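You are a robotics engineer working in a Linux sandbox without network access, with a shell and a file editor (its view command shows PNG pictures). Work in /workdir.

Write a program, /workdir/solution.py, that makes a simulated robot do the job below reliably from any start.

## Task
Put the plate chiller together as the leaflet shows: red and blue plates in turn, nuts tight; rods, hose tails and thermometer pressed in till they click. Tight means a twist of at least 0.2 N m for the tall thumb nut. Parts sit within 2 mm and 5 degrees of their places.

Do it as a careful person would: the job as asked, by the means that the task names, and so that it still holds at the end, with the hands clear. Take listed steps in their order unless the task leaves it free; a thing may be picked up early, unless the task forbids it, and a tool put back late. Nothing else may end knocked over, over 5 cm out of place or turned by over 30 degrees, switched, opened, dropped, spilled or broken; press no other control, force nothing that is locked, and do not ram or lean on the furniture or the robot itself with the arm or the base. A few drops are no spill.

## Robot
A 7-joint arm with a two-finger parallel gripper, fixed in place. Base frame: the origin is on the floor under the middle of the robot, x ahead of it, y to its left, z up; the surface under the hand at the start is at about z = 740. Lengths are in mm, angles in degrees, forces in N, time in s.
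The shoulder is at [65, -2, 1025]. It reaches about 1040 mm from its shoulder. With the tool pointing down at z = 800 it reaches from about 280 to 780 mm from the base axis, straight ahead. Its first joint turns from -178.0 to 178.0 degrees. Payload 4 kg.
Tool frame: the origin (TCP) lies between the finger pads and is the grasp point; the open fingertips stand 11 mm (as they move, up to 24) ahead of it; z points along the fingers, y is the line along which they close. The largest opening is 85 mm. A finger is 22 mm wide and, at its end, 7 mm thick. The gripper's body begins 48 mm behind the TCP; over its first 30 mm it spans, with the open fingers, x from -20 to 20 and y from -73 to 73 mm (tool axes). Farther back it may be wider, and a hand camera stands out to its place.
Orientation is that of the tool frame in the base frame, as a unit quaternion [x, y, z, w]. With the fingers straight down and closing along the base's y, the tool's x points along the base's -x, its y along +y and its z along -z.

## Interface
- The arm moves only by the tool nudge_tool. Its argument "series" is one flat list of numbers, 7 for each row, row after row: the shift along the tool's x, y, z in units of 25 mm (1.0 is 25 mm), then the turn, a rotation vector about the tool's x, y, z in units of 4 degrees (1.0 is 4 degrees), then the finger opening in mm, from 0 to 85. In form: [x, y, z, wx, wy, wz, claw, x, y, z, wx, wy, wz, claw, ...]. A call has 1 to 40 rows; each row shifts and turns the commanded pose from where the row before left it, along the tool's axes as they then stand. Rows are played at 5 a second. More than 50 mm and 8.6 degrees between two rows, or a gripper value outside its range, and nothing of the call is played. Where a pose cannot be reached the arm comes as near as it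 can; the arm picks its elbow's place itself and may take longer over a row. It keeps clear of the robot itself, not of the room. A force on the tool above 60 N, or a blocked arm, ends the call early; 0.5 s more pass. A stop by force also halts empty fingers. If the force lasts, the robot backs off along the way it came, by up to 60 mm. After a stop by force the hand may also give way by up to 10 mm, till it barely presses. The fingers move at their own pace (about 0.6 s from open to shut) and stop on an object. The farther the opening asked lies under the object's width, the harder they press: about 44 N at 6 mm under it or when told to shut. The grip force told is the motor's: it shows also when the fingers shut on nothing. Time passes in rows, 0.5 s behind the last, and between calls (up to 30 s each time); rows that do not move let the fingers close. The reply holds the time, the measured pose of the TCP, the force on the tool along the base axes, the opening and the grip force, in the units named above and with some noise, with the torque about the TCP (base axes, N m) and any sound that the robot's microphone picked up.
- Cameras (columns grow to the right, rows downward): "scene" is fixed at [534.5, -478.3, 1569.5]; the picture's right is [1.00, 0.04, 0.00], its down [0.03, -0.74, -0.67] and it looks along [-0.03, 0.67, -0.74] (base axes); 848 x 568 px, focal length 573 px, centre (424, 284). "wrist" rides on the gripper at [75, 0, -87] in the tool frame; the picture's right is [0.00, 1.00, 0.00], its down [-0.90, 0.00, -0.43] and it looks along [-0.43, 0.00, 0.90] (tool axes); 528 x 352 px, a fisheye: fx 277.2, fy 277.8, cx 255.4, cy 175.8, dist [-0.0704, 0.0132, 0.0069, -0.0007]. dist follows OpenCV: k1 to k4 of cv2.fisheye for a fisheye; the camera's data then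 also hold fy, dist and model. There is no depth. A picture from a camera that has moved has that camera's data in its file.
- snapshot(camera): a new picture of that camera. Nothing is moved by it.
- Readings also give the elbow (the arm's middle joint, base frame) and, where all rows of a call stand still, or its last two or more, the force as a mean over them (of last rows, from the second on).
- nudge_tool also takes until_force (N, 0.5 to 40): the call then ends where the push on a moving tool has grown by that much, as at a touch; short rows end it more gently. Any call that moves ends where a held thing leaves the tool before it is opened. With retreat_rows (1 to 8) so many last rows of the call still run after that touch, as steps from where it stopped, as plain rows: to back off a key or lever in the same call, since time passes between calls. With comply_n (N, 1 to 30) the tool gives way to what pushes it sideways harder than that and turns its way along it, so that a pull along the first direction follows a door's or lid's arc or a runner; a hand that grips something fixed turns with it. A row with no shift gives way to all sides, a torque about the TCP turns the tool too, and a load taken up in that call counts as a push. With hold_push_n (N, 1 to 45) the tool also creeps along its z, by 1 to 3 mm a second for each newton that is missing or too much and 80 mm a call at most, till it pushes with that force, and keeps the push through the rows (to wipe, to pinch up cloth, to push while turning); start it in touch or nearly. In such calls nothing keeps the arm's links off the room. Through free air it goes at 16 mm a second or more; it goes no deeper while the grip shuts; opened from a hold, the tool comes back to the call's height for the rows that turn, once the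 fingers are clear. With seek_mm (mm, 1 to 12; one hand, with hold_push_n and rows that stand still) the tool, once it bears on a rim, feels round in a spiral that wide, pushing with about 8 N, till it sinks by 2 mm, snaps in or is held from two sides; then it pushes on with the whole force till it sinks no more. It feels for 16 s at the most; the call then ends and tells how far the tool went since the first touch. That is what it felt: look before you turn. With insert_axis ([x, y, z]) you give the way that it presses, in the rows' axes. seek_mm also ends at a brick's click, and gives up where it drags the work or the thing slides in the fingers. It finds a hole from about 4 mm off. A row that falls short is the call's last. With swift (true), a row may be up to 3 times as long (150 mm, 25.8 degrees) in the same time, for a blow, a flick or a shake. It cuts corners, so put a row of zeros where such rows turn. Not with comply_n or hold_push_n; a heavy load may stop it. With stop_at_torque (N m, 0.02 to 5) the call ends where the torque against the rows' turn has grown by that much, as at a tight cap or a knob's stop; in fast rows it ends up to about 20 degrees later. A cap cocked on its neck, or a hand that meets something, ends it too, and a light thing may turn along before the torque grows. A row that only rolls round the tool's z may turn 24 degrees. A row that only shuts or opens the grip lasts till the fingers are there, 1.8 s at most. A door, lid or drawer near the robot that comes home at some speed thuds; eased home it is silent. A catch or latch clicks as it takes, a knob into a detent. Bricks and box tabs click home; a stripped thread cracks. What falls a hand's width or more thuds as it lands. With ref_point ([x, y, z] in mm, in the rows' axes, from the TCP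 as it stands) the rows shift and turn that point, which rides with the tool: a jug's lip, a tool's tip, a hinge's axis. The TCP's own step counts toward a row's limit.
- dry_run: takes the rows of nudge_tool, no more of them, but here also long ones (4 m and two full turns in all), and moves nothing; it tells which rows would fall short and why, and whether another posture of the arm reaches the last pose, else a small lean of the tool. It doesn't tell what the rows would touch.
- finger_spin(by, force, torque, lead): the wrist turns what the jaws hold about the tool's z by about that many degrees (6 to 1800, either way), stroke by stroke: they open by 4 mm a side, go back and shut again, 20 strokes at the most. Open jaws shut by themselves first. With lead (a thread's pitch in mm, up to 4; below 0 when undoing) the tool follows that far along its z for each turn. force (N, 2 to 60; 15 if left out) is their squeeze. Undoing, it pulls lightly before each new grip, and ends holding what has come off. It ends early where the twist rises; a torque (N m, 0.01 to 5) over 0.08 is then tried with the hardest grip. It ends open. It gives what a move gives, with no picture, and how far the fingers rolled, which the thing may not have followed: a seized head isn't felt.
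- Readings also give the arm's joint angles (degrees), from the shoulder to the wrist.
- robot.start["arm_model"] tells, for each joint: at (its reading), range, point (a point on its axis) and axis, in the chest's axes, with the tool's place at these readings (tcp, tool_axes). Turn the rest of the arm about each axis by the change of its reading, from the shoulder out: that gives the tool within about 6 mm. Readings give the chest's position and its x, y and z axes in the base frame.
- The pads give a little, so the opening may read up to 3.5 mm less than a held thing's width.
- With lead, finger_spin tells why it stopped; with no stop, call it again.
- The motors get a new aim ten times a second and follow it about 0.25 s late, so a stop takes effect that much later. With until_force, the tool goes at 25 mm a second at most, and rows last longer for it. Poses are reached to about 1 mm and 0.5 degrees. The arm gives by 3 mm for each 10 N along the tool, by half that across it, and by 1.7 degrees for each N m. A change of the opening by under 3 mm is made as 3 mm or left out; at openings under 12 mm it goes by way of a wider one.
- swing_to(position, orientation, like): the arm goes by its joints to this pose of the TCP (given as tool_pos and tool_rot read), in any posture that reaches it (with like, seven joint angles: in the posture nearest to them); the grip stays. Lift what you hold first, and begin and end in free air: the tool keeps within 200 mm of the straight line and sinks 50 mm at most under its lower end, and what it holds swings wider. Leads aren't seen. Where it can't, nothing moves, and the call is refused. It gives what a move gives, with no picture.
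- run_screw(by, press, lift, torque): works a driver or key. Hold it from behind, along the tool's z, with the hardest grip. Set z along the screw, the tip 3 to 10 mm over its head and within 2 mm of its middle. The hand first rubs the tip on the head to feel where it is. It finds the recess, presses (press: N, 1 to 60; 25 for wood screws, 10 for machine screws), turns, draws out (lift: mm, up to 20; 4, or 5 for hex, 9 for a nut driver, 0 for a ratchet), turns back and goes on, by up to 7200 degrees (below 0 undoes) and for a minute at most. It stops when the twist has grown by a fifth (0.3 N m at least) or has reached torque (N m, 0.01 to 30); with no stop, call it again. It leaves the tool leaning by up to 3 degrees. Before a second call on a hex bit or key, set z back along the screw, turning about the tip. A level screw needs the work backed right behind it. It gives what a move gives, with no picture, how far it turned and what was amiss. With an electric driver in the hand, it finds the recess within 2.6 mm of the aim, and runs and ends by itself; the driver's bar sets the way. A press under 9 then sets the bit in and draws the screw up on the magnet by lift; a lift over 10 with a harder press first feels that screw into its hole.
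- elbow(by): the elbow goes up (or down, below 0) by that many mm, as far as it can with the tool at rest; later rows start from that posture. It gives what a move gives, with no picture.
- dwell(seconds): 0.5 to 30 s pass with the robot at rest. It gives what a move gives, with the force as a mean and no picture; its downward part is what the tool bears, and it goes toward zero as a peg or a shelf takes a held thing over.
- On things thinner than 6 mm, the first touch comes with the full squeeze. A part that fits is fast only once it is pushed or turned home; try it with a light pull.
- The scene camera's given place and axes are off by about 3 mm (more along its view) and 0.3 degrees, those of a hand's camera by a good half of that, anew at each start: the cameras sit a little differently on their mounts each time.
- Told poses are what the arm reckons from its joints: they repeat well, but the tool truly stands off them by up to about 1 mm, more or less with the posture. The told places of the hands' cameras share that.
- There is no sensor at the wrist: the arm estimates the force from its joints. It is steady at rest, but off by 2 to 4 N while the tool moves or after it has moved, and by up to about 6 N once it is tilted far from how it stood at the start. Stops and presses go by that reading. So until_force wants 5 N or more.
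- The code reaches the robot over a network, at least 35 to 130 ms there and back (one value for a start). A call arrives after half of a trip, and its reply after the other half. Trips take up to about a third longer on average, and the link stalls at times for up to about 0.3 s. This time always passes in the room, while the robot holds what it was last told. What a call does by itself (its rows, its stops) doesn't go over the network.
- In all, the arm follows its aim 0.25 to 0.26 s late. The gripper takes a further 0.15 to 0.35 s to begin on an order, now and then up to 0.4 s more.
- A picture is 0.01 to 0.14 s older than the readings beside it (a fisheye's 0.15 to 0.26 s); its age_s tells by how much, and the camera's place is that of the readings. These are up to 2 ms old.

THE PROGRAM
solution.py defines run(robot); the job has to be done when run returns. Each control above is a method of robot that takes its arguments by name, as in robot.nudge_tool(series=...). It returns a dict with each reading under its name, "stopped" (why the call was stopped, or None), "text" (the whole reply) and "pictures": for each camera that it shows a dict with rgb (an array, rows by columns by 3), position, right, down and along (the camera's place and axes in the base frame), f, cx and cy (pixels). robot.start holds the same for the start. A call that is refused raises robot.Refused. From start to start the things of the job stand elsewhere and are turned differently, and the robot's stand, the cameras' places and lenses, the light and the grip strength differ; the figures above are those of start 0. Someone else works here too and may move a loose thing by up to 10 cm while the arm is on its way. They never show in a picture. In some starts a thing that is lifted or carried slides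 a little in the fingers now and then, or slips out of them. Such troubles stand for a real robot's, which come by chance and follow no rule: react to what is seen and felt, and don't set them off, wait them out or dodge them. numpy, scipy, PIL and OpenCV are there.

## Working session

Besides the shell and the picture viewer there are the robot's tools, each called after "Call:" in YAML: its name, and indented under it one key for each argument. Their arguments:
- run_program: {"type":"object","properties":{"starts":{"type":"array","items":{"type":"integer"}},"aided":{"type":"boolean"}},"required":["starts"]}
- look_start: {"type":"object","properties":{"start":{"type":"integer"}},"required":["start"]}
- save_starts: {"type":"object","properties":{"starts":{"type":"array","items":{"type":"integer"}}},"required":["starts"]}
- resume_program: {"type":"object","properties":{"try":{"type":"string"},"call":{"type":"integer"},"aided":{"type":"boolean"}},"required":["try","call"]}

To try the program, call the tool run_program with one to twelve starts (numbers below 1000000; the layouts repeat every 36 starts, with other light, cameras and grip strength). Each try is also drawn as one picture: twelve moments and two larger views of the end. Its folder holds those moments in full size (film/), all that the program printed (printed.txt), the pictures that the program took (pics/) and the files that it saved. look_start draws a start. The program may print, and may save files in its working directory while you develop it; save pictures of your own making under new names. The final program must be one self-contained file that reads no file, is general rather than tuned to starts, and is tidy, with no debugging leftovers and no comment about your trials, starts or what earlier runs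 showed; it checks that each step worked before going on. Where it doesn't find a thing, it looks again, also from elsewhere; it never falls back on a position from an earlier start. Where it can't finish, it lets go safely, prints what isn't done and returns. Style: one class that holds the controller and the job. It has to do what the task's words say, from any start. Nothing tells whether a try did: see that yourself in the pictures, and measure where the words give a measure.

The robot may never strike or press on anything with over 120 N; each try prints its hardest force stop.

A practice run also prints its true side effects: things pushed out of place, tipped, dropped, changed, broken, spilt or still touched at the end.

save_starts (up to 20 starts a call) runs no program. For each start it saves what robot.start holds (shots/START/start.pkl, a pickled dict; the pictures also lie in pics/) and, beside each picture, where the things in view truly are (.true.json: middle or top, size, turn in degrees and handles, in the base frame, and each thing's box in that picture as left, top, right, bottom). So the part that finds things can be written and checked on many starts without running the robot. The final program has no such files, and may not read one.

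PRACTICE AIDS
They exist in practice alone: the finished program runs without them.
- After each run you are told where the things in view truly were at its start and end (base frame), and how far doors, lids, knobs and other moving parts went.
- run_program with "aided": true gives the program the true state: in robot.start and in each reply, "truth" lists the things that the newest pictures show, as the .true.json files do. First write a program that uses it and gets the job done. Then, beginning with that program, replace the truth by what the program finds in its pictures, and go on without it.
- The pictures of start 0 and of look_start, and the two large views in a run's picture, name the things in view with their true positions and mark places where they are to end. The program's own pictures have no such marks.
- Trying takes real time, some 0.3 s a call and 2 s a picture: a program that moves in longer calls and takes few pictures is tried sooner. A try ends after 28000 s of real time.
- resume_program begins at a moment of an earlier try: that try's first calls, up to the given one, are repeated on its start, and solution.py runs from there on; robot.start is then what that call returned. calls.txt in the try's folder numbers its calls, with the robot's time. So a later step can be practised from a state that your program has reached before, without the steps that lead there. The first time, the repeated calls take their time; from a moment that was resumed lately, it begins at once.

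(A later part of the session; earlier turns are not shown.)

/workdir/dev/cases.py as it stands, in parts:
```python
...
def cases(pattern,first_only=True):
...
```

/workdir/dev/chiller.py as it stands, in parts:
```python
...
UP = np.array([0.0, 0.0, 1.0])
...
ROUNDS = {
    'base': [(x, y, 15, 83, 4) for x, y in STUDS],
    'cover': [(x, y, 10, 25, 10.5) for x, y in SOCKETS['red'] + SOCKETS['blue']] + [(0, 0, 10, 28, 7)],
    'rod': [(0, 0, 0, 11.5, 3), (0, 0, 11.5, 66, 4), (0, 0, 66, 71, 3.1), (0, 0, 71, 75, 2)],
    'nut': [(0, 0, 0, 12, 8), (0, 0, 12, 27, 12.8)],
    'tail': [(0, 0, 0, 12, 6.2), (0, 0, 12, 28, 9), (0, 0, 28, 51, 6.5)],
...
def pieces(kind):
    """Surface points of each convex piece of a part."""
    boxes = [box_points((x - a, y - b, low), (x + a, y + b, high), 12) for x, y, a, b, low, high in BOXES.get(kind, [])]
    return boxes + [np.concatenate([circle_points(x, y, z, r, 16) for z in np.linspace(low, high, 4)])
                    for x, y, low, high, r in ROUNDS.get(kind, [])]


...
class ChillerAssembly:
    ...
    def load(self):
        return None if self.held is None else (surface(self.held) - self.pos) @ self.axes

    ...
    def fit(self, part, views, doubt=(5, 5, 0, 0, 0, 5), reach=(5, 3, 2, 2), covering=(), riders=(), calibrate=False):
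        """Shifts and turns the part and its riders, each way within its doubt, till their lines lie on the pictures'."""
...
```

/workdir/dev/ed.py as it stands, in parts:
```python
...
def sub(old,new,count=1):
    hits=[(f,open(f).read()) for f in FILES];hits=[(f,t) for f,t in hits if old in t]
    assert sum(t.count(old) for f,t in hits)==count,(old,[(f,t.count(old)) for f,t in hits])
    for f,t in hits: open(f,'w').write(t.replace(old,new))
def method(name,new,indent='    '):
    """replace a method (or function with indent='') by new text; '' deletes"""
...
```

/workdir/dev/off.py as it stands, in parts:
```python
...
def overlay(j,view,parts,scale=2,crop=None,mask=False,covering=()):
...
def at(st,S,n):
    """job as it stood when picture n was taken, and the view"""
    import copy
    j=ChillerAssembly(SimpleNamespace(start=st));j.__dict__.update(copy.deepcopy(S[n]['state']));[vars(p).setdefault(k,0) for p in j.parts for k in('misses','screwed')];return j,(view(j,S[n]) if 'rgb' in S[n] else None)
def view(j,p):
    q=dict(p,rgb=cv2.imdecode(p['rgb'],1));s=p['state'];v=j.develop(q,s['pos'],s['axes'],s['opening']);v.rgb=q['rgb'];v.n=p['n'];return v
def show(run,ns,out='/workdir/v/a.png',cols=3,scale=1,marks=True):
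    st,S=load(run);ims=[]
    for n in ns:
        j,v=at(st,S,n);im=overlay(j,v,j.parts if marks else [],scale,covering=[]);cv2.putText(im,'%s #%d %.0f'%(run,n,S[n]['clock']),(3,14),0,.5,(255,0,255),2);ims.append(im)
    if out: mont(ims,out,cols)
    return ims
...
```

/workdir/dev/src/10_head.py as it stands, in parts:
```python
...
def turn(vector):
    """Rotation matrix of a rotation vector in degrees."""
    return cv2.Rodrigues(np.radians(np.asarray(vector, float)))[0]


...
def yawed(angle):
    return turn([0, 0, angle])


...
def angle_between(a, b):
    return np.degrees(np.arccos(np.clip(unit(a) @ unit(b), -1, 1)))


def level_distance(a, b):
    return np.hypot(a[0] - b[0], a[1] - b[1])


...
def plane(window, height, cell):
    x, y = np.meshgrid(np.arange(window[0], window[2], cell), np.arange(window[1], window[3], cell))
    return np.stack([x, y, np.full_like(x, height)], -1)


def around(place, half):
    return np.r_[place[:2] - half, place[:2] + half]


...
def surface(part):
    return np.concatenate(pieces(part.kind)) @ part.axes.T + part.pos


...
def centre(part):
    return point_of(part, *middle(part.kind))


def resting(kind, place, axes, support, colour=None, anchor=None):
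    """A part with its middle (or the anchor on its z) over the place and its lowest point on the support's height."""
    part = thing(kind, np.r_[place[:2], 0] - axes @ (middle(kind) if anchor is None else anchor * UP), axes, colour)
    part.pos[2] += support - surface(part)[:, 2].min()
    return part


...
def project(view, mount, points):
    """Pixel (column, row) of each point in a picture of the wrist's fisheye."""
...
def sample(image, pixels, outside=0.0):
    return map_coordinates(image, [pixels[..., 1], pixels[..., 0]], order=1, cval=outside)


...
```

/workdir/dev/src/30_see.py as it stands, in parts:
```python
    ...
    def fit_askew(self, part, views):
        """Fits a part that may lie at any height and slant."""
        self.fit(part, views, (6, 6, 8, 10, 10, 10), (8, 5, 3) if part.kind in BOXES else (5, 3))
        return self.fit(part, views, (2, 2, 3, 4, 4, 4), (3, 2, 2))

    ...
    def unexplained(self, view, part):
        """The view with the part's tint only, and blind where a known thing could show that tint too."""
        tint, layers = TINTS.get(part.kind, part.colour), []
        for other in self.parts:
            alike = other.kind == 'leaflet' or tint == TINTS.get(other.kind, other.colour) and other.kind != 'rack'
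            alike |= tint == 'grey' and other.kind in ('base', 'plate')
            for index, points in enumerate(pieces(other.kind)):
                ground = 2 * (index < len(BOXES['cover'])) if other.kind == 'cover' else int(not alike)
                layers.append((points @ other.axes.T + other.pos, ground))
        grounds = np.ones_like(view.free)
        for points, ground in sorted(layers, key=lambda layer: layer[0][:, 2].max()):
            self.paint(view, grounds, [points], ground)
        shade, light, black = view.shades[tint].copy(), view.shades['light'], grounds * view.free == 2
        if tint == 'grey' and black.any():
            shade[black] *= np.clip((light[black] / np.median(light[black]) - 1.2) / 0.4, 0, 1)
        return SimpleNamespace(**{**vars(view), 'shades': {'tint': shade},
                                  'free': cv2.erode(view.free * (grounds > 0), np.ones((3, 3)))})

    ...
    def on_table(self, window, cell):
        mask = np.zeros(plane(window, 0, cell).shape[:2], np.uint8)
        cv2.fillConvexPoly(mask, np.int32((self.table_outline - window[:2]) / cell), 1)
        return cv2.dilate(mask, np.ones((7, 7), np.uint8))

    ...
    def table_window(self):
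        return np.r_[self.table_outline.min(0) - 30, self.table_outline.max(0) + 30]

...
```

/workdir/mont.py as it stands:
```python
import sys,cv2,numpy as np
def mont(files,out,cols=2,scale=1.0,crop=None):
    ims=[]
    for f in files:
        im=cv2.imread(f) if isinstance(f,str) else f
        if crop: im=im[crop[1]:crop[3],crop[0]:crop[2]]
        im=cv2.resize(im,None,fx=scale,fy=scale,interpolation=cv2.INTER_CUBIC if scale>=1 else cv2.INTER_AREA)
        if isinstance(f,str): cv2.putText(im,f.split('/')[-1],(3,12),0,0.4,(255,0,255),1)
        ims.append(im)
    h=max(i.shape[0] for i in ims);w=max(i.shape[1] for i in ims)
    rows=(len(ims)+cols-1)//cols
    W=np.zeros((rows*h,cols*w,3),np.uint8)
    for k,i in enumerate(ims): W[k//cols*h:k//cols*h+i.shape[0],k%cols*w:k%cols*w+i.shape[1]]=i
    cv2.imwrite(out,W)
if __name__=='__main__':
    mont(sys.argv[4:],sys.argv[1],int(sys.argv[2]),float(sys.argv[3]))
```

```bash
cd /workdir/dev; cat src/60_job.py; cat devwrap.py ed.py build.sh cases.py; cat ../solution.py
```

```text
    # ---- Putting together

    def seat_pose(self, holder, place, turned):
        """The tool's pose that has the held part upright at a place on the holder."""
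        axes = holder.axes @ yawed(turned) @ self.held_axes.T
        return point_of(holder, *place) - axes @ self.held_at, axes

    def line_up(self, holder, place, entry):
        """Brings the held part to just over where it enters, by sight; gives the tool's pose with the part seated."""
        part = self.held
        for _ in range(3):
            ways = []
            for turned in range(0, 360, 180 if part.kind in BOXES else 10):
                pos, axes = self.seat_pose(holder, place, turned)
                joints = self.posture(pos, axes)
                if joints is not None:
                    room = 10 if part.kind == 'plate' else self.room(pos, axes, self.opening + 10)
                    ways.append((abs(joints[6]) / 40 - min(room, 10), turned))
            if not ways:
                raise RuntimeError('the chiller is out of reach')
            turned = min(ways)[1]
            pos, axes = self.seat_pose(holder, place, turned)
            over = max(entry + 18, (CARRY_HEIGHT if part.kind in BOXES else 0) - point_of(holder, *place)[2])
            self.travel(pos + over * UP, axes)
            view = self.look()
            if part.kind != 'rod' or self.held_axes[2, 2] > -0.9:
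                self.sight_hold(view)
            if self.sight_chiller(view):
                if part.kind == 'rod':
                    self.feel_hold(0.87 * np.array(place))
                pos, axes = self.seat_pose(holder, place, turned)
                self.move(pos + (entry + 8) * UP, axes, 10)
                miss = (point_of(holder, *place) - part.pos) * [1, 1, 0]
                self.move(self.aim + miss - 4 * UP)
                return self.aim * [1, 1, 0] + pos[2] * UP
        raise RuntimeError('the chiller does not stay in its place')

    def feel_hold(self, place):
        """Measures how far the rod stands out of the fingers, by touching the base with it."""
        spot = point_of(self.base, *place[:2], 15)
        self.move(self.aim + (spot - self.held.pos) * [1, 1, 0], step=10)
        if self.feel(self.aim + spot - self.held.pos - 8 * UP, 6.0, 4.0) > 2:
            self.held.pos[2] = spot[2]
            self.hold(self.held)
        self.move(self.aim + (spot[2] - self.held.pos[2] + 8) * UP, step=10)

    def bear_down(self, force, **options):
        self.press(force, insert_axis=(-UP @ self.aim_axes).tolist(), **options)

    def leave(self, part, holder, place, spare=12):
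        """Lets go of a part that is in its place, and lifts the hand clear of it."""
        self.jaws(self.opening + spare)
        turned = heading(part.axes[:, 0] @ holder.axes)
        part.pos, part.axes = point_of(holder, *place), holder.axes @ yawed(180 * round(turned / 180))
        part.fixed = True

    def lies_right(self, part):
        """Whether a picture shows the part level, in its place and at its height on the chiller."""
        view = self.look()
        self.sight_chiller(view)
        trial = thing(part.kind, part.pos, part.axes, part.colour)
        self.fit(trial, [view], (1.5, 1.5, 4, 2, 2, 1) if part.kind in BOXES else (1, 1, 2, 0, 0, 0))
        slack = 1 if part.kind in BOXES else 1.6
        return (trial.match > LEAST_MATCH[part.kind] / slack and abs(trial.pos[2] - part.pos[2]) < 3 * slack
                and level_distance(trial.pos, part.pos) < 2.5 * slack and angle_between(trial.axes[:, 2], UP) < 3)

    def stack_plate(self, level):
        part, place = self.held, (0, 0, 15 + PLATE_PITCH * level)
        seated = self.line_up(self.base, place, 79 - place[2])
        tips = part.pos[2] - (self.pos[2] - fingertip(self.opening))
        if self.feel(seated + max(-1, tips + 1.5) * UP, 8.0) > 6:
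            raise RuntimeError('the gasket plate does not go down the rods')
        self.leave(part, self.base, place, 10)
        self.rise()
        if not self.lies_right(part):
            part.fixed = part.seen = False
            raise RuntimeError('the gasket plate does not lie flat on the stack')

    def lay_cover(self):
        part, place = self.held, (0, 0, 15 + PLATE_PITCH * 8)
        seated = self.line_up(self.base, place, 83 - place[2])
        if self.feel(seated - 2 * UP, 12.0) > 10:
            self.bear_down(14, seek_mm=4)
            if self.feel(np.r_[self.aim[:2], seated[2] - 2], 12.0) > 10:
                raise RuntimeError('the pressure plate does not go over the studs')
        self.leave(part, self.base, place)
        self.rise(CARRY_HEIGHT + 50)
        if not self.lies_right(part):
            part.fixed = part.seen = False
            raise RuntimeError('the pressure plate does not lie flat on the stack')

    def push_in(self, holder, place, entry):
        """Presses the held rod, hose tail or thermometer into its hole till it clicks."""
        part = self.held
        seated = self.line_up(holder, place, entry)
        self.clicked = False
        if self.feel(seated - 2 * UP, 7.0, 3.0) > entry - 3 and not self.clicked:
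            self.bear_down(10, seek_mm=4)
            if self.pos[2] - seated[2] > entry - 2 and not self.clicked:
                raise RuntimeError(f'the {name_of(part.kind, part.colour)} does not find its hole')
        if not self.clicked and self.held_axes[2, 2] < -0.9:
            self.feel(np.r_[self.aim[:2], seated[2] - 9], 22.0, 2.0)
        self.move(np.r_[self.aim[:2], self.pos[2]])
        self.leave(part, holder, place)
        self.rise(surface(part)[:, 2].max() + entry + 30)
        if not self.clicked:
            self.press_home(part, entry)

    def press_home(self, part, entry):
        """Presses on top of a part with shut fingers, where the grip's friction is not enough."""
        top = np.r_[part.pos[:2], surface(part)[:, 2].max() + fingertip(0)]
        self.jaws(0)
        self.move(top + (entry + 3) * UP, turn(-lean_of(self.aim_axes)) @ self.aim_axes, 10)
        self.feel(top + 3 * UP, 7.0, 3.0)
        self.feel(top - 20 * UP, 40.0, 1.0)
        if not self.clicked and self.pos[2] > top[2] - 4:
            self.bear_down(45)
        proud = self.pos[2] - top[2]
        self.move(top + (entry + 10) * UP)
        if not self.clicked and abs(proud) > 1.5:
            part.fixed = part.seen = False
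            part.pos = part.pos + max(proud, 0) * UP
            raise RuntimeError(f'the {name_of(part.kind, part.colour)} did not click')

    def set_nut(self, stud):
        part, place = self.held, (*stud, 65.3)
        seated = self.line_up(self.base, place, 83 - place[2])
        if self.feel(seated - 2 * UP, 6.0, 3.0) > 9:
            self.bear_down(9, seek_mm=4)
            if self.feel(np.r_[self.aim[:2], seated[2] - 2], 6.0, 3.0) > 9:
                raise RuntimeError('the thumb nut does not go over its stud')
        self.leave(part, self.base, place, 9)
        self.rise(TABLE + 126)
        if not self.lies_right(part):
            part.fixed = part.seen = False
            raise RuntimeError('the thumb nut does not sit on its stud')
        return part

    def tighten(self, nut):
        """Screws a nut down stroke by stroke, the last part with the twist watched; tells how far it went round."""
        place, before = self.fingers_on(nut), nut.screwed
        for _ in range(12):
            self.roll(self.joints[6] - 145)
            self.move(place)
            self.jaws(0)
            if not 21 < self.opening < 28:
                raise RuntimeError('the fingers missed the thumb nut')
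            self.move(place - 1.2 * UP)
            twists = [0, 0]
            if nut.screwed < 1500:
                self.roll(290)
                nut.screwed += 290
            while nut.screwed > 1500 and self.joints[6] > -135 and min(twists[-2:]) < TIGHT:
                self.roll(24)
                nut.screwed += 24
                twists.append(self.reply['moment'][2])
            self.jaws(34)
            if min(twists[-2:]) > TIGHT + max(0, self.reply['moment'][2]):
                nut.pos = np.r_[nut.pos[:2], self.cover.pos[2] + 10]
                self.rise()
                return nut.screwed - before
        raise RuntimeError('a thumb nut does not get tight')

    def fingers_on(self, nut):
        """Brings the open fingers round the nut's knob, just above the sockets; gives the tool's place."""
        for _ in range(3):
            over = np.r_[nut.pos[:2], TABLE + 126]
            self.travel(over, facing(heading(over - self.shoulder) + np.clip(self.joints[6], -120, 120)), 36)
            if self.sight_chiller(self.look()):
                place = np.r_[nut.pos[:2], TABLE + 77.7 + fingertip(25)]
                self.move(np.r_[place[:2], self.aim[2] - 4])
                if self.feel(place) < 3:
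                    return place
                self.rise()
        raise RuntimeError('the fingers do not get round the thumb nut')

    def attempt(self, step, tries=3):
        """Does a step, and again from a raised hand if it goes amiss."""
        for left in reversed(range(tries)):
            try:
                return step()
            except RuntimeError as problem:
                if not left:
                    raise
                print(f'Trying again: {problem}.')
                self.back_off()

    def install(self, kind, colour, put_in_place):
        """Fetches a part and puts it in its place, again if it is lost or does not go in."""
        def step():
            if self.held is None:
                self.fetch(kind, colour)
            return put_in_place()

        return self.attempt(step, 10)

    def back_off(self):
        """Opens fingers that hold nothing, and lifts the hand."""
        if self.held is None and self.reply['gripper_force'] > 5:
            self.jaws(self.opening + 12)
        height = np.clip(self.aim[2] + 15, CARRY_HEIGHT + 40, max(self.aim[2], CARRY_HEIGHT + 120))
        self.glide([self.eased(np.r_[self.aim[:2], height], self.aim_axes)], 15)

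    def fit_rods(self):
        for hole in ROD_HOLES:
            self.install('rod', None, lambda: self.push_in(self.base, (*hole, 3.5), 11.5))

    def fit_plates(self):
        for level in range(8):
            self.install('plate', ('red', 'blue')[level % 2], lambda: self.stack_plate(level))

    def fit_cover(self):
        self.install('cover', None, self.lay_cover)

    def fit_nuts(self):
        nuts = []
        for stud in STUDS:
            nuts.append(self.install('nut', None, lambda: self.set_nut(stud)))
            self.attempt(lambda: self.tighten(nuts[-1]))
        for _ in range(3):
            if max([self.attempt(lambda: self.tighten(nut)) for nut in nuts]) <= 72:
                return

    def fit_tails(self):
        def push_tail():
            free = sockets[self.held.colour]
            self.push_in(self.cover, (*free[-1], 13), 12)
            free.pop()

        self.attempt(self.sight_cover)
        sockets = {colour: list(places) for colour, places in SOCKETS.items()}
        while any(sockets.values()):
            self.install('tail', None, push_tail)

    def fit_thermometer(self):
        self.install('thermometer', None, lambda: self.push_in(self.cover, (0, 0, 10.5), 17.5))

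    def let_go(self):
        """Sets down whatever is still in the hand, and lifts the hand clear."""
        self.back_off()
        if self.held is not None:
            spot = self.free_spots(self.held)[0]
            low = self.pos + np.r_[spot[:2] - centre(self.held)[:2], TABLE - surface(self.held)[:, 2].min()]
            self.travel(low + 30 * UP, self.aim_axes)
            self.feel(low - 3 * UP)
            self.jaws(self.opening + 16)
        self.rise(TABLE + 220)

    def run(self):
        steps = [('finding the kit', lambda: self.attempt(self.survey)), ('guide rods', self.fit_rods), ('gasket plates', self.fit_plates),
                 ('pressure plate', self.fit_cover), ('thumb nuts', self.fit_nuts), ('hose tails', self.fit_tails),
                 ('thermometer', self.fit_thermometer)]
        try:
            while steps:
                steps[0][1]()
                steps.pop(0)
            print('The plate chiller is put together.')
        except (RuntimeError, self.robot.Refused) as problem:
            print(f'Stopped: {problem}. Not done:', ', '.join(name for name, _ in steps))
        try:
            self.let_go()
        except (RuntimeError, self.robot.Refused) as problem:
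            print(f'The hand could not be cleared: {problem}.')


def run(robot):
    ChillerAssembly(robot).run()
"""development wrapper: logs calls and keeps pictures"""
import sys,pickle,time,traceback,copy
from chiller import *
np.set_printoptions(precision=1,suppress=True,linewidth=250)
def pose(p): return '%s %s y%.1f t%.1f m%.2f'%(name_of(p.kind,p.colour),p.pos,heading(p.axes[:,0]),angle_between(p.axes[:,2],UP),p.match)
class Dev(ChillerAssembly):
    def __init__(s,robot):
        s.L=open('log.txt','w',buffering=1);s.S=open('shots.pk','wb');s.n=0;s.depth=0;s.t0=time.process_time();s.w0=time.time();s.pending=None
        pickle.dump({k:v for k,v in robot.start.items()},s.S)
        super().__init__(robot)
    def log(s,*a): print('%6.1f'%s.reply['clock'],' '*s.depth,*a,file=s.L)
    def state(s): return copy.deepcopy({k:v for k,v in s.__dict__.items() if k in('parts','base','block','cover','held','held_at','held_axes','mount','table_outline','table_colour','table_sector','aim','aim_axes','claw','pos','axes','opening','joints')})
    def read(s,r):
        super().read(r)
        x=[l[:110] for l in r.get('text','').split('\n') if l.startswith(('heard','stopped','the tool went')) or 'short' in l]
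        x=[l.split(';')[0].replace('the force on the tool changed by as much as was asked','touch') for l in x]
        if x: s.log('   >',s.pos,'F',r['ft_force'],'g',s.opening,x)
    tw=''
    def fit(s,part,*a,**k):
        s.lastfit=part;return super().fit(part,*a,**k)
    def roll(s,a,**k):
        r=super().roll(a,**k);s.tw+=' %s%.2f'%('' if a==24 else '(%.0f)'%a,s.reply['moment'][2]);return r
    def jaws(s,o):
        super().jaws(o)
        if o==34 and s.tw: s.log('twist',s.tw,'| %.2f'%s.reply['moment'][2],s.pos,'j',np.round(s.joints[[2,6]]));s.tw=''
    def develop(s,pic,pos,axes,opening):
        v=super().develop(pic,pos,axes,opening);v.n=s.n
        ok,buf=cv2.imencode('.png',pic['rgb'])
        pickle.dump(dict(pic,rgb=buf,n=s.n,state=s.state(),clock=s.reply['clock']),s.S);s.S.flush();s.n+=1
        return v
def wrapm(name,after=None,before=None):
    f=getattr(ChillerAssembly,name,None)
    if f is None: return
    def g(s,*a,**k):
        if before: s.log(name,before(s,*a,**k))
        s.depth+=1
        try: r=f(s,*a,**k)
        except RuntimeError as e:
            if not getattr(e,'logged',0): s.log('!!',name,e,s.pos,s.joints);e.logged=1
            raise
        finally: s.depth-=1
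        if after: s.log(name+':',after(s,r,*a,**k))
        return r
    setattr(Dev,name,g)
wrapm('survey',lambda s,r:'mount %s cpu %.0f\n'%(s.mount.round(2).tolist(),time.process_time()-s.t0)+'\n'.join('      '+pose(p) for p in s.parts))
wrapm('install',lambda s,r,*a:'done cpu %.0f wall %.0f'%(time.process_time()-s.t0,time.time()-s.w0),lambda s,k,c,*a:(k,c))
wrapm('travel',lambda s,r,p,*a,**k:'%s e%s j%s'%(s.pos,s.pos-p,np.round(s.joints[[2,4,6]])))
wrapm('swing',lambda s,r,*a,**k:'%s'%s.joints)
wrapm('feel',lambda s,r,p,*a,**k:'short %.1f at %s e%s %s'%(r,s.pos,s.pos-p,a))
wrapm('press',lambda s,r,f,*a,**k:'%s %s F%s clicked %s'%(f,s.pos,s.reply['ft_force'],s.clicked))
wrapm('confirm',lambda s,r,p,v,*a:'#%d %s %s'%(v.n,r,pose(p)))
wrapm('search',lambda s,r,p:'#%d %s'%(s.n-1,pose(p)),lambda s,p:pose(p))
wrapm('take',lambda s,r,p,g:'open %.1f F%.0f at %s'%(s.opening,s.reply['gripper_force'],s.held_at),lambda s,p,g:'%s lean %.0f open %.0f cost %.1f'%(pose(p),angle_between(g.axes[:,2],-UP),g.opening,g.cost))
wrapm('sight_hold',lambda s,r,v:'#%d at %s m%.2f tilt %.1f'%(v.n,s.held_at,s.held.match,angle_between(s.held_axes[:,2],-UP)))
wrapm('lies_right',lambda s,r,p:'%s d%s %s'%(r,s.lastfit.pos-p.pos,pose(s.lastfit)))
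wrapm('sight_cover',lambda s,r:'%s | %s'%(pose(s.base),pose(s.cover)))
wrapm('feel_hold',lambda s,r,p:'at %s'%s.held_at)
wrapm('press_home',lambda s,r,p,e:'clicked %s'%s.clicked)
wrapm('plan_turn',lambda s,r,p:'None '+pose(p) if r is None else 'to %s lean %.0f width %.0f cpu %.0f'%(r[1],angle_between(r[2][:,2],-UP),r[0].width,time.process_time()-s.t0))
wrapm('draw_nearer',lambda s,r,p:pose(p),lambda s,p:pose(p))
wrapm('tighten',lambda s,r,n,*a:'%.0f deg'%r)
wrapm('line_up',lambda s,r,h,p,e:'miss %s'%(point_of(h,*p)-s.held.pos))
for n in ('move','fetch','push_in','stack_plate','lay_cover','set_nut','sight_chiller','look_at','send'): wrapm(n)
def guard(j,f):
    try: f()
    except Exception: traceback.print_exc(file=j.L);traceback.print_exc(limit=-2,file=sys.stdout)
    j.log('END cpu %.0f'%(time.process_time()-j.t0));pickle.dump(dict(n=-1,state=j.state()),j.S);j.S.close();j.L.close()
wrapm('find_anywhere',lambda s,r,p,v,w:'%s views %s cpu %.0f'%(pose(r) if r else None,[x.n for x in v],time.process_time()-s.t0))
class Drop(Dev):
    """lets parts fall on purpose, to practise finding them again"""
    P={'rod':.4,'plate':.17,'cover':.4,'nut':.35,'tail':.12,'thermometer':.4}
    armed=False;rng=None;dropped=()
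    def travel(s,*a,**k):
        if s.rng is None: s.rng=np.random.default_rng(int(s.robot.start['pictures']['scene']['rgb'].sum())+s.SEED)
        s.armed=s.held is not None and not any(s.held is p for p in s.dropped) and s.rng.random()<s.P[s.held.kind]
        try: return super().travel(*a,**k)
        finally: s.armed=False
    SEED=0
    def send(s,rows,**o):
        if s.armed and len(rows)>5:
            s.armed=False;s.dropped+=(s.held,)
            n=min(len(rows),36);k=int(n*s.rng.uniform(.7 if s.rng.random()<.5 else .1,1))
            s.log('DROP',pose(s.held),'row',k,'of',len(rows))
            rows=[list(r) for r in rows[:k+4]]+[[0]*7]*2
            for r in rows[max(k-2,0):]: r[6]=min(85,s.opening+16)
            s.read(s.robot.nudge_tool(series=[float(v) for r in rows for v in r]))
            lost,s.held=s.held,None;lost.seen=False
            s.jaws(0);s.aim,s.aim_axes=s.pos,s.axes
            raise RuntimeError(f'the {name_of(lost.kind, lost.colour)} was let fall')
        return super().send(rows,**o)
    def attempt(s,step,tries=3): return super().attempt(step,min(tries,5))
    def tighten(s,nut): return 0
    def install(s,kind,colour,put):
        try: return super().install(kind,colour,put)
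        except RuntimeError as e:
            s.log('!! GIVEN UP',kind,e);print('GIVEN UP',kind,e)
            s.let_go()
            bad=[p for p in s.parts if p.kind==kind and not p.fixed and colour in (None,p.colour)]
            bad.sort(key=lambda p:not any(p is q for q in s.dropped))
            s.parts=[p for p in s.parts if p is not bad[0]]
            if kind in('tail','cover','plate'): raise
"""small editing helpers for the source pieces"""
import glob,re
FILES=sorted(glob.glob('/workdir/dev/src/*.py'))
def sub(old,new,count=1):
    hits=[(f,open(f).read()) for f in FILES];hits=[(f,t) for f,t in hits if old in t]
    assert sum(t.count(old) for f,t in hits)==count,(old,[(f,t.count(old)) for f,t in hits])
    for f,t in hits: open(f,'w').write(t.replace(old,new))
def method(name,new,indent='    '):
    """replace a method (or function with indent='') by new text; '' deletes"""
    for f in FILES:
        t=open(f).read();m=re.search(r'^%sdef %s\(.*?(?=^\n*(%s\S|\S)|\Z)'%(indent,name,indent),t,re.S|re.M)
        if m:
            s=m.start();rest=t[s:].split('\n');n=1
            while n<len(rest) and (rest[n]=='' or rest[n].startswith(indent+' ')): n+=1
            while rest[n-1]=='': n-=1
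            tail=rest[n:]
            if not new.strip():
                while tail and tail[0]=='' and len(tail)>1: tail=tail[1:]
            open(f,'w').write(t[:s]+(new.strip('\n')+'\n' if new.strip() else '')+'\n'.join(tail));return
    raise KeyError(name)
#!/bin/sh
cat /workdir/dev/src/*.py > /workdir/dev/chiller.py
"""offline: rerun the search on the pictures of logged searches"""
from off import *
import re
def cases(pattern,first_only=True):
    for run in surveys(pattern):
        L=open(f'/workdir/runs/{run}/log.txt').read().split('\n');fresh=True
        for i,l in enumerate(L):
            if 'take: ' in l or 'install (' in l: fresh=True
            m=re.match(r' *[\d.]+ +search (.*?) \[(.*?)\]',l)
            if m and (fresh or not first_only):
                fresh=False
                f=next((x for x in L[i:] if 'find_anywhere:' in x),None)
                if f: yield run,m.group(1),np.array(m.group(2).split(),float),eval(re.search(r'views (\[.*?\])',f).group(1))
KINDS={name_of(k,c):(k,c) for k,c,_ in KIT}
def solve(c):
    run,name,pos,ns=c;st,S=load(run);j,_=at(st,S,ns[0]);V=[view(j,S[n]) for n in ns];k,col=KINDS[name]
    part=thing(k,pos,np.eye(3),col);t=time.process_time()
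    f=j.find_anywhere(part,V,around(pos,230));t=time.process_time()-t
    P=centre(f) if f else np.r_[pos[:2],760]
    ims=[overlay(j,v,[f] if f else [],1.0 if k in BOXES or not f else 2,crop=(P,(200,200))) for v in V[:2]]
    im=np.hstack(ims);cv2.putText(im,f'{run[1:3]}_{run[9:]} #{ns[0]} {name[:12]} '+(f's{f.score:.2f} m{f.match:.2f} z{centre(f)[2]:.0f} t{angle_between(f.axes[:,2],UP):.0f} c{j.clearance(f):.0f}' if f else 'NONE')+f' {t:.0f}s',(2,11),0,.4,(255,0,255),1)
    return im
if __name__=='__main__':
    from multiprocessing import Pool
    C=[c for c in cases(sys.argv[1]) if re.search(sys.argv[2],c[1])];print(len(C))
    with Pool(2) as p: mont(p.map(solve,C[:24]),'/workdir/v/a.png',4)
import sys
sys.path.insert(0,'/workdir/dev')
from devwrap import *
def run(robot):
    j=Drop(robot);guard(j,j.run)
```

```bash
cd /workdir; ls runs | tail -15; ls runs/016_start25 | head -20; cat dev/off.py; df -h /workdir | tail -1
```

```text
015_start6
015_start7
015_start8
016_start10
016_start18
016_start25
016_start26
016_start27
016_start28
016_start3
016_start30
016_start32
016_start33
016_start34
016_start6
calls.txt
film
film.png
log.txt
pics
printed.txt
shots.pk
solution.py
"""offline helpers"""
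import sys,pickle,time; sys.path.insert(0,'/workdir'); sys.path.insert(0,'/workdir/dev')
from chiller import *
from mont import mont
np.set_printoptions(precision=1,suppress=True,linewidth=200)
RUNS=['012_start0','012_start1','012_start2','012_start5','012_start9','012_start13','012_start15','012_start21','012_start23','012_start29','012_start31']
def job(run):
    V,st=pickle.load(open(f'/workdir/runs/{run}/shots.pkl','rb'))
    j=ChillerAssembly.__new__(ChillerAssembly)
    try: ChillerAssembly.__init__(j,SimpleNamespace(start=st))
    except Exception as e: print('init',e)
    W=[]
    for v in V:
        w=j.develop(v,v['tool_pos'],v['tool_axes'],v['opening']);w.rgb=v['rgb'];w.tag=v.get('tag');w.truth=v.get('truth');w.opening=v['opening'];W.append(w)
    return j,W,st
def overlay(j,view,parts,scale=2,crop=None,mask=False,covering=()):
    im=cv2.resize(view.rgb[...,::-1],None,fx=scale,fy=scale,interpolation=cv2.INTER_CUBIC)
    if mask:
        m=cv2.resize(view.free,None,fx=scale,fy=scale,interpolation=cv2.INTER_NEAREST);c,_=cv2.findContours(m,cv2.RETR_LIST,cv2.CHAIN_APPROX_NONE);cv2.drawContours(im,c,-1,(255,255,0),1)
    for p in parts:
        if p.kind=='rack': continue
        loc,ac,fo,cl=j.measure_lines(p,view,2,covering);of=fo-(project(view,j.mount,loc@p.axes.T+p.pos)*ac).sum(1)
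        for q,o,c in zip((project(view,j.mount,loc@p.axes.T+p.pos)+.5)*scale-.5,of,cl):
            cv2.circle(im,tuple(np.int32(np.round(q*4))),4,(0,255,255) if abs(o)<.9 and c>.5 else (255,0,255),-1,shift=2)
    if crop is not None:
        u=(project(view,j.mount,crop[0][None])[0]+.5)*scale
        im=cv2.getRectSubPix(im,crop[1],(float(u[0]),float(u[1])))
    return im
NAMES={'chiller base':'base','red gasket plate':'plate','blue gasket plate':'plate','black pressure plate':'cover','brass guide rod':'rod','tall thumb nut':'nut'}
def from_truth(t):
    k=NAMES[t['name']];return resting(k,t['centre'],yawed(t['yaw']),t['foot_top_z'][0],t['name'].split()[0] if k=='plate' else None)
def load(run):
    f=open(f'/workdir/runs/{run}/shots.pk','rb');st=pickle.load(f);S=[]
    while 1:
        try: S.append(pickle.load(f))
        except Exception: break
    return st,S
def at(st,S,n):
    """job as it stood when picture n was taken, and the view"""
    import copy
    j=ChillerAssembly(SimpleNamespace(start=st));j.__dict__.update(copy.deepcopy(S[n]['state']));[vars(p).setdefault(k,0) for p in j.parts for k in('misses','screwed')];return j,(view(j,S[n]) if 'rgb' in S[n] else None)
def view(j,p):
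    q=dict(p,rgb=cv2.imdecode(p['rgb'],1));s=p['state'];v=j.develop(q,s['pos'],s['axes'],s['opening']);v.rgb=q['rgb'];v.n=p['n'];return v
def show(run,ns,out='/workdir/v/a.png',cols=3,scale=1,marks=True):
    st,S=load(run);ims=[]
    for n in ns:
        j,v=at(st,S,n);im=overlay(j,v,j.parts if marks else [],scale,covering=[]);cv2.putText(im,'%s #%d %.0f'%(run,n,S[n]['clock']),(3,14),0,.5,(255,0,255),2);ims.append(im)
    if out: mont(ims,out,cols)
    return ims
def plan(j,size=430,window=None,marks=()):
    w=j.table_window() if window is None else window;s=size/max(w[2]-w[0],w[3]-w[1])
    im=np.full((size,size,3),255,np.uint8);P=lambda p:np.int32(np.stack([(p[...,0]-w[0])*s,size-(p[...,1]-w[1])*s],-1))
    cv2.polylines(im,[P(j.table_outline)],True,(0,160,0),1)
    for r in (236,728): cv2.circle(im,tuple(int(v) for v in P(j.shoulder)),int(r*s),(200,200,200),1)
    for p in j.parts:
        c={'red':(0,0,220),'blue':(220,0,0)}.get(p.colour,(60,60,60))
        for q in pieces(p.kind): cv2.polylines(im,[cv2.convexHull(P(q@p.axes.T+p.pos))],True,c,1)
    for m in marks: cv2.circle(im,tuple(int(v) for v in P(m)),int(35*s),(255,0,255),1)
    return im
def layouts():
    for run,(st,parts,outl) in pickle.load(open('/workdir/dev/layouts.pk','rb')).items():
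        j=ChillerAssembly(SimpleNamespace(start=st));j.parts=parts;j.table_outline=outl
        for k in('base','block','cover'): setattr(j,k,next(p for p in parts if p.kind==k))
        yield run,j
import glob,os,copy
def surveys(pattern='01[4-9]_*'):
    return [os.path.basename(os.path.dirname(f)) for f in sorted(glob.glob(f'/workdir/runs/{pattern}/shots.pk'))]
def after_survey(run):
    """job with leaflet, cover and mount as after calibration, and the ten views"""
    st,S=load(run)
    k=next(i for i,s in enumerate(S) if np.any(s['state']['mount']))
    j,_=at(st,S,k);V=[view(j,S[i]) for i in range(k)]
    full=at(st,S,next(i for i,s in enumerate(S) if s['state']['base'] is not None and any(p.kind=='rack' for p in s['state']['parts'])))[0]
    j.parts=[p for p in j.parts if p.kind in('leaflet','cover')];j.base=j.block=None
    return j,V,full
/dev/vda        252G  3.5G   78G   5% /
```

```bash
cd /workdir/dev; cat > /tmp/e.py <<'EOF'
import sys; sys.path.insert(0,'/workdir/dev')
from ed import *
method('clearance','''
    def misfit(self, part):
        """How far the part would float, or be inside other things; an upright one may stand in a hole or round a pin."""
        points = surface(part)
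        near = [other for other in self.parts if level_distance(other.pos, part.pos) < 300]
        gaps = np.min([points[:, 2] - TABLE] + [gap(points, other) for other in near], 0)
        floating = min([gaps.min()] + [gap(surface(other), part).min() for other in near])
        return max(floating, -np.percentile(gaps, 30 if part.axes[2, 2] > 0.97 else 0))
''')
sub('''        grounds = np.ones_like(view.free)
''','''        grounds = np.zeros_like(view.free)
        ground = plane(self.table_window(), TABLE, 20.0)[self.on_table(self.table_window(), 20.0) > 0]
        pixels = np.int32(project(view, self.mount, ground))
        cv2.fillConvexPoly(grounds, cv2.convexHull(pixels[sample(view.free, pixels) > 0]), 1)
''')
EOF
grep -n "on_table" src/*.py; cat > /tmp/t.py <<'EOF'
import sys; sys.path.insert(0,'/workdir/dev')
from cases import *
C=[c for c in cases('016_*') if 'nut' in c[1]]
for c in C: print(c)
ims=[]
for run,n in (('016_start25',66),('016_start26',44),('016_start32',49),('016_start26',57),('016_start26',67),('016_start3',60)):
    ims+=show(run,[n,n+1],None,marks=False)
mont(ims,'/workdir/v/a.png',4)
EOF
python3 /tmp/t.py
```

```text
src/30_see.py:144:        best *= self.on_table(window, cell)
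src/30_see.py:214:                        for height in (10, 40, 70)], 0) * self.on_table(window, 4.0)
src/30_see.py:261:    def on_table(self, window, cell):
('016_start25', 'thumb nut', array([512. , 220.1, 838.6]), [53, 54])
('016_start25', 'thumb nut', array([581.5, 137.1, 752.8]), [66, 67])
('016_start26', 'thumb nut', array([120.2, 386.6, 740. ]), [44, 45])
('016_start26', 'thumb nut', array([528. , 346.6, 840.7]), [49, 50])
('016_start26', 'thumb nut', array([406. , 344.3, 842. ]), [57, 58])
('016_start26', 'thumb nut', array([476.6, 315. , 762.4]), [67, 68])
('016_start26', 'thumb nut', array([449. , 444.5, 758.4]), [83, 84])
('016_start3', 'thumb nut', array([557.8, 234.6, 840.8]), [60, 61])
('016_start30', 'thumb nut', array([478.2, 489.9, 840.6]), [56, 57])
('016_start32', 'thumb nut', array([561.1, 173. , 840.7]), [49, 50])
('016_start32', 'thumb nut', array([560.3, 172.5, 839.6]), [54, 55])
('016_start32', 'thumb nut', array([578.6, 297.3, 782.1]), [64, 65])
('016_start32', 'thumb nut', array([668. , 248.2, 748.6]), [76, 77])
('016_start34', 'thumb nut', array([469.3, 320.7, 858.3]), [71, 72])
('016_start34', 'thumb nut', array([418.7, 341.4, 840.2]), [76, 77])
('016_start34', 'thumb nut', array([528.2, 265. , 762.8]), [84, 85])
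('016_start34', 'thumb nut', array([516.5, 257.3, 753.6]), [100, 101])
```

View /workdir/v/a.png

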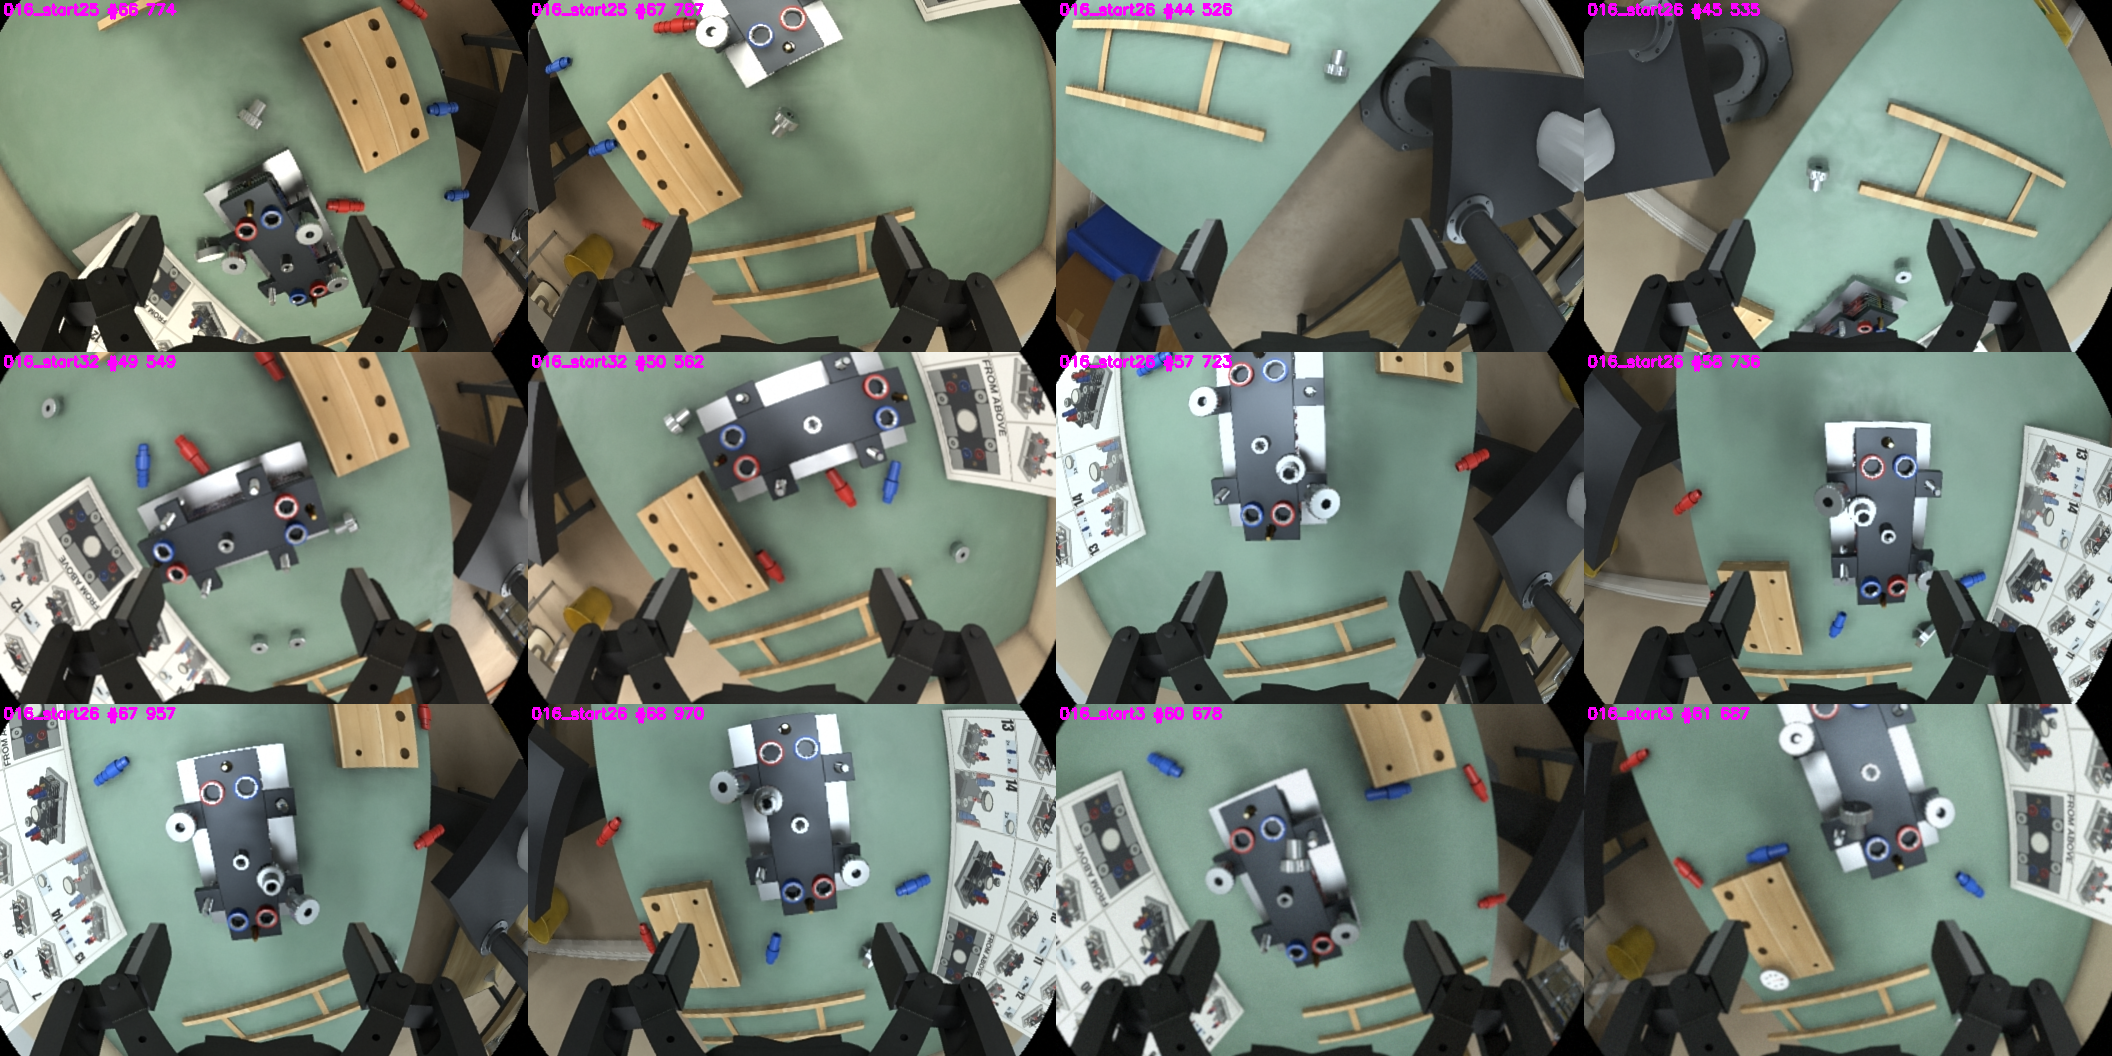

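```bash
cd /workdir/dev; cat > /tmp/t.py <<'EOF'
import sys; sys.path.insert(0,'/workdir/dev')
from cases import *
ims=[]
for run,n,px in (('016_start25',66,(253,112)),('016_start26',44,(281,63)),('016_start32',49,(345,172)),('016_start3',60,(239,151))):
    st,S=load(run);j,_=at(st,S,n);V=[view(j,S[k]) for k in (n,n+1)]
    z=752.8 if run!='016_start3' else 820
    G=plane(around(j.base.pos,500),z,1.0);U=project(V[0],j.mount,G);i=np.unravel_index(np.argmin(np.linalg.norm(U-px,axis=-1)),U.shape[:2]);P=G[i]
    T=[]
    for yaw in range(0,360,20):
        p=resting('nut',P,yawed(yaw)@turn([0,90,0]),z-12.8);j.fit_askew(p,V);T.append(p)
    p=max(T,key=lambda p:p.match);print(run,centre(p),angle_between(p.axes[:,2],UP),p.match,sorted([round(t.match,2) for t in T])[-5:])
    for v in V:
        ims+=[overlay(j,v,q,6,crop=(centre(p),(300,300))) for q in ([],[p])]
mont(ims,'/workdir/v/a.png',4)
EOF
python3 /tmp/t.py
```

```text
016_start25 [587.5 145.7 752. ] 86.25538048813486 0.2658881345651125 [0.23, 0.25, 0.26, 0.26, 0.27]
016_start26 [181.7 350.9 751.5] 90.51098736223615 0.33289131644981934 [0.28, 0.28, 0.3, 0.33, 0.33]
016_start32 [437.6 196.1 756.5] 79.27689991589371 0.3807284704296795 [0.26, 0.27, 0.29, 0.32, 0.38]
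016_start3 [565.5 253.  819.8] 86.76568746661398 0.34745210399561693 [0.24, 0.28, 0.29, 0.29, 0.35]
```

View /workdir/v/a.png

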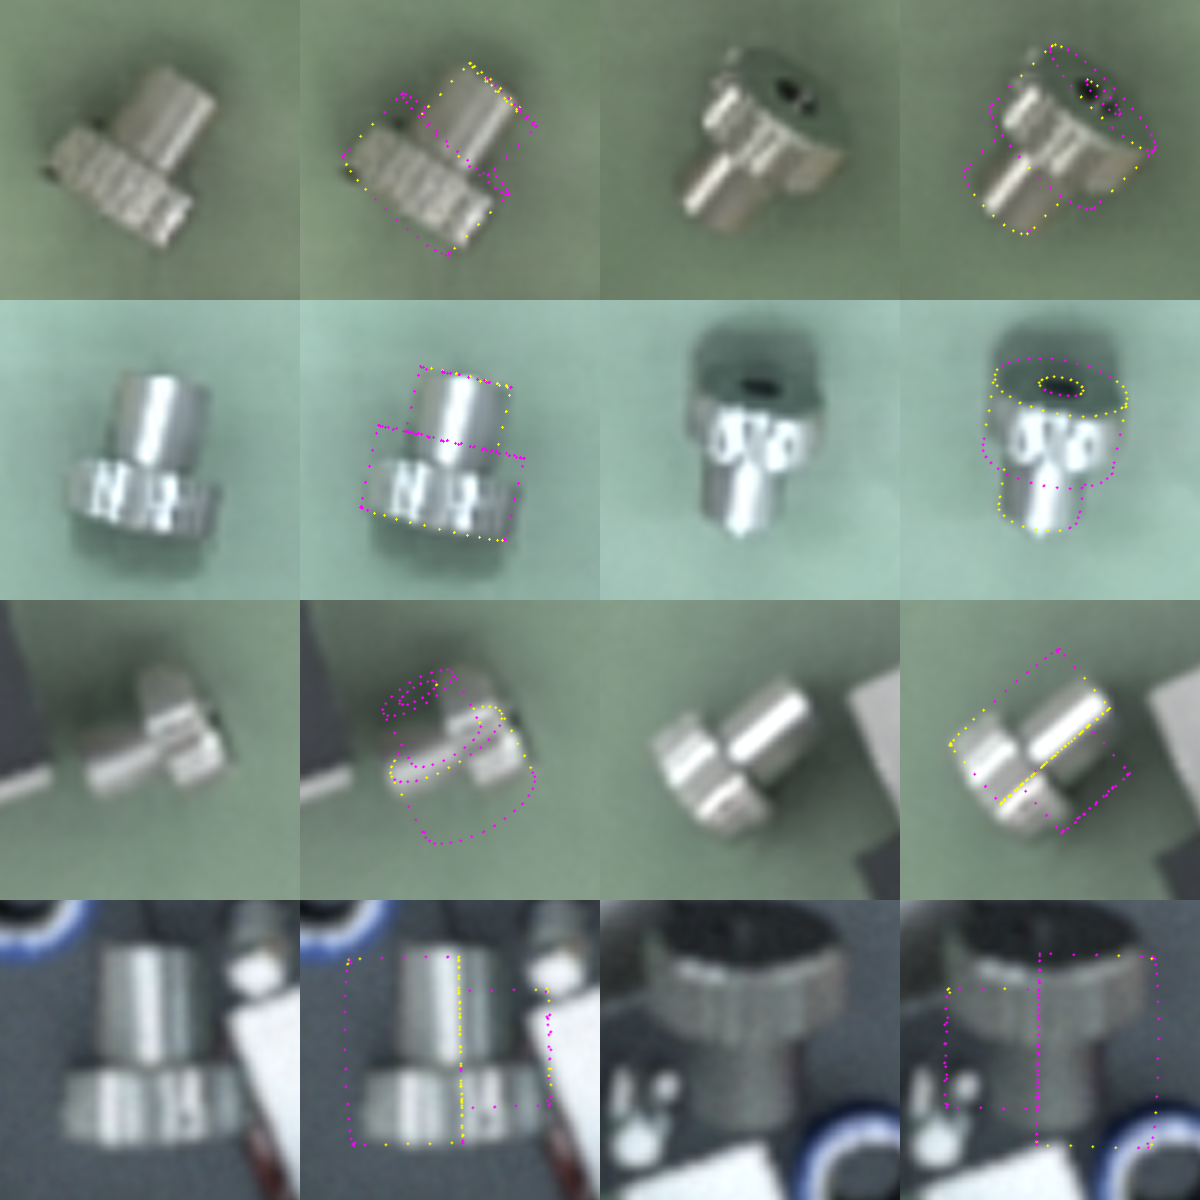

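```bash
cd /workdir/dev; cat > /tmp/t.py <<'EOF'
import sys; sys.path.insert(0,'/workdir/dev')
from cases import *
import chiller
C=[]
for run,n,P,yaw in (('016_start25',66,(587.5,145.7,752),0),('016_start26',44,(181.7,350.9,751.5),0),('016_start32',49,(437.6,196.1,752),0),('016_start3',60,(565.5,253,812),0)):
    st,S=load(run);j,_=at(st,S,n);V=[view(j,S[k]) for k in (n,n+1)];C.append((j,V,np.array(P)))
def setm(h,r,R,H=27):
    ROUNDS['nut']=[(0,0,0,h,r),(0,0,h,H,R)];pieces.cache_clear()
setm(17,7.5,12.8);B=[]
ims=[]
for j,V,P in C:
    T=[]
    for yaw in range(0,360,20):
        p=resting('nut',P,yawed(yaw)@turn([0,73,0]),P[2]-12);j.fit_askew(p,V);T.append(p)
    p=max(T,key=lambda p:p.match);print(centre(p),angle_between(p.axes[:,2],UP),p.match,sorted([round(t.match,2) for t in T])[-5:]);B.append(p)
    for v in V: ims+=[overlay(j,v,q,6,crop=(centre(p),(300,300))) for q in ([p],)]
mont(ims,'/workdir/v/a.png',4)
for h,r,R in product((15,16,17,18),(7,7.5,8),(12.5,13,13.5)):
    setm(h,r,R);m=[]
    for (j,V,P),p in zip(C,B):
        q=copy.deepcopy(p);j.fit(q,V,(2,2,3,4,4,4),(2,2,2));m.append(q.match)
    print(h,r,R,np.round(m,2).tolist(),round(np.mean(m),3))
EOF
python3 /tmp/t.py | sort -k8 -n | tail -14
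```

```text
17 8 13.5 [0.46, 0.48, 0.38, 0.39] 0.426
18 8 13 [0.45, 0.46, 0.35, 0.44] 0.427
18 8 12.5 [0.47, 0.47, 0.35, 0.43] 0.43
17 7 13.5 [0.49, 0.46, 0.38, 0.39] 0.431
17 8 13 [0.49, 0.49, 0.38, 0.41] 0.441
18 7.5 12.5 [0.5, 0.49, 0.34, 0.44] 0.442
18 7.5 13 [0.48, 0.47, 0.36, 0.46] 0.444
17 7.5 13 [0.52, 0.48, 0.37, 0.42] 0.447
18 7 13 [0.48, 0.48, 0.36, 0.47] 0.447
18 7 12.5 [0.5, 0.49, 0.36, 0.45] 0.451
17 7 13 [0.53, 0.49, 0.38, 0.41] 0.452
17 8 12.5 [0.51, 0.5, 0.38, 0.42] 0.453
17 7.5 12.5 [0.53, 0.5, 0.38, 0.42] 0.458
17 7 12.5 [0.55, 0.52, 0.38, 0.42] 0.468
```

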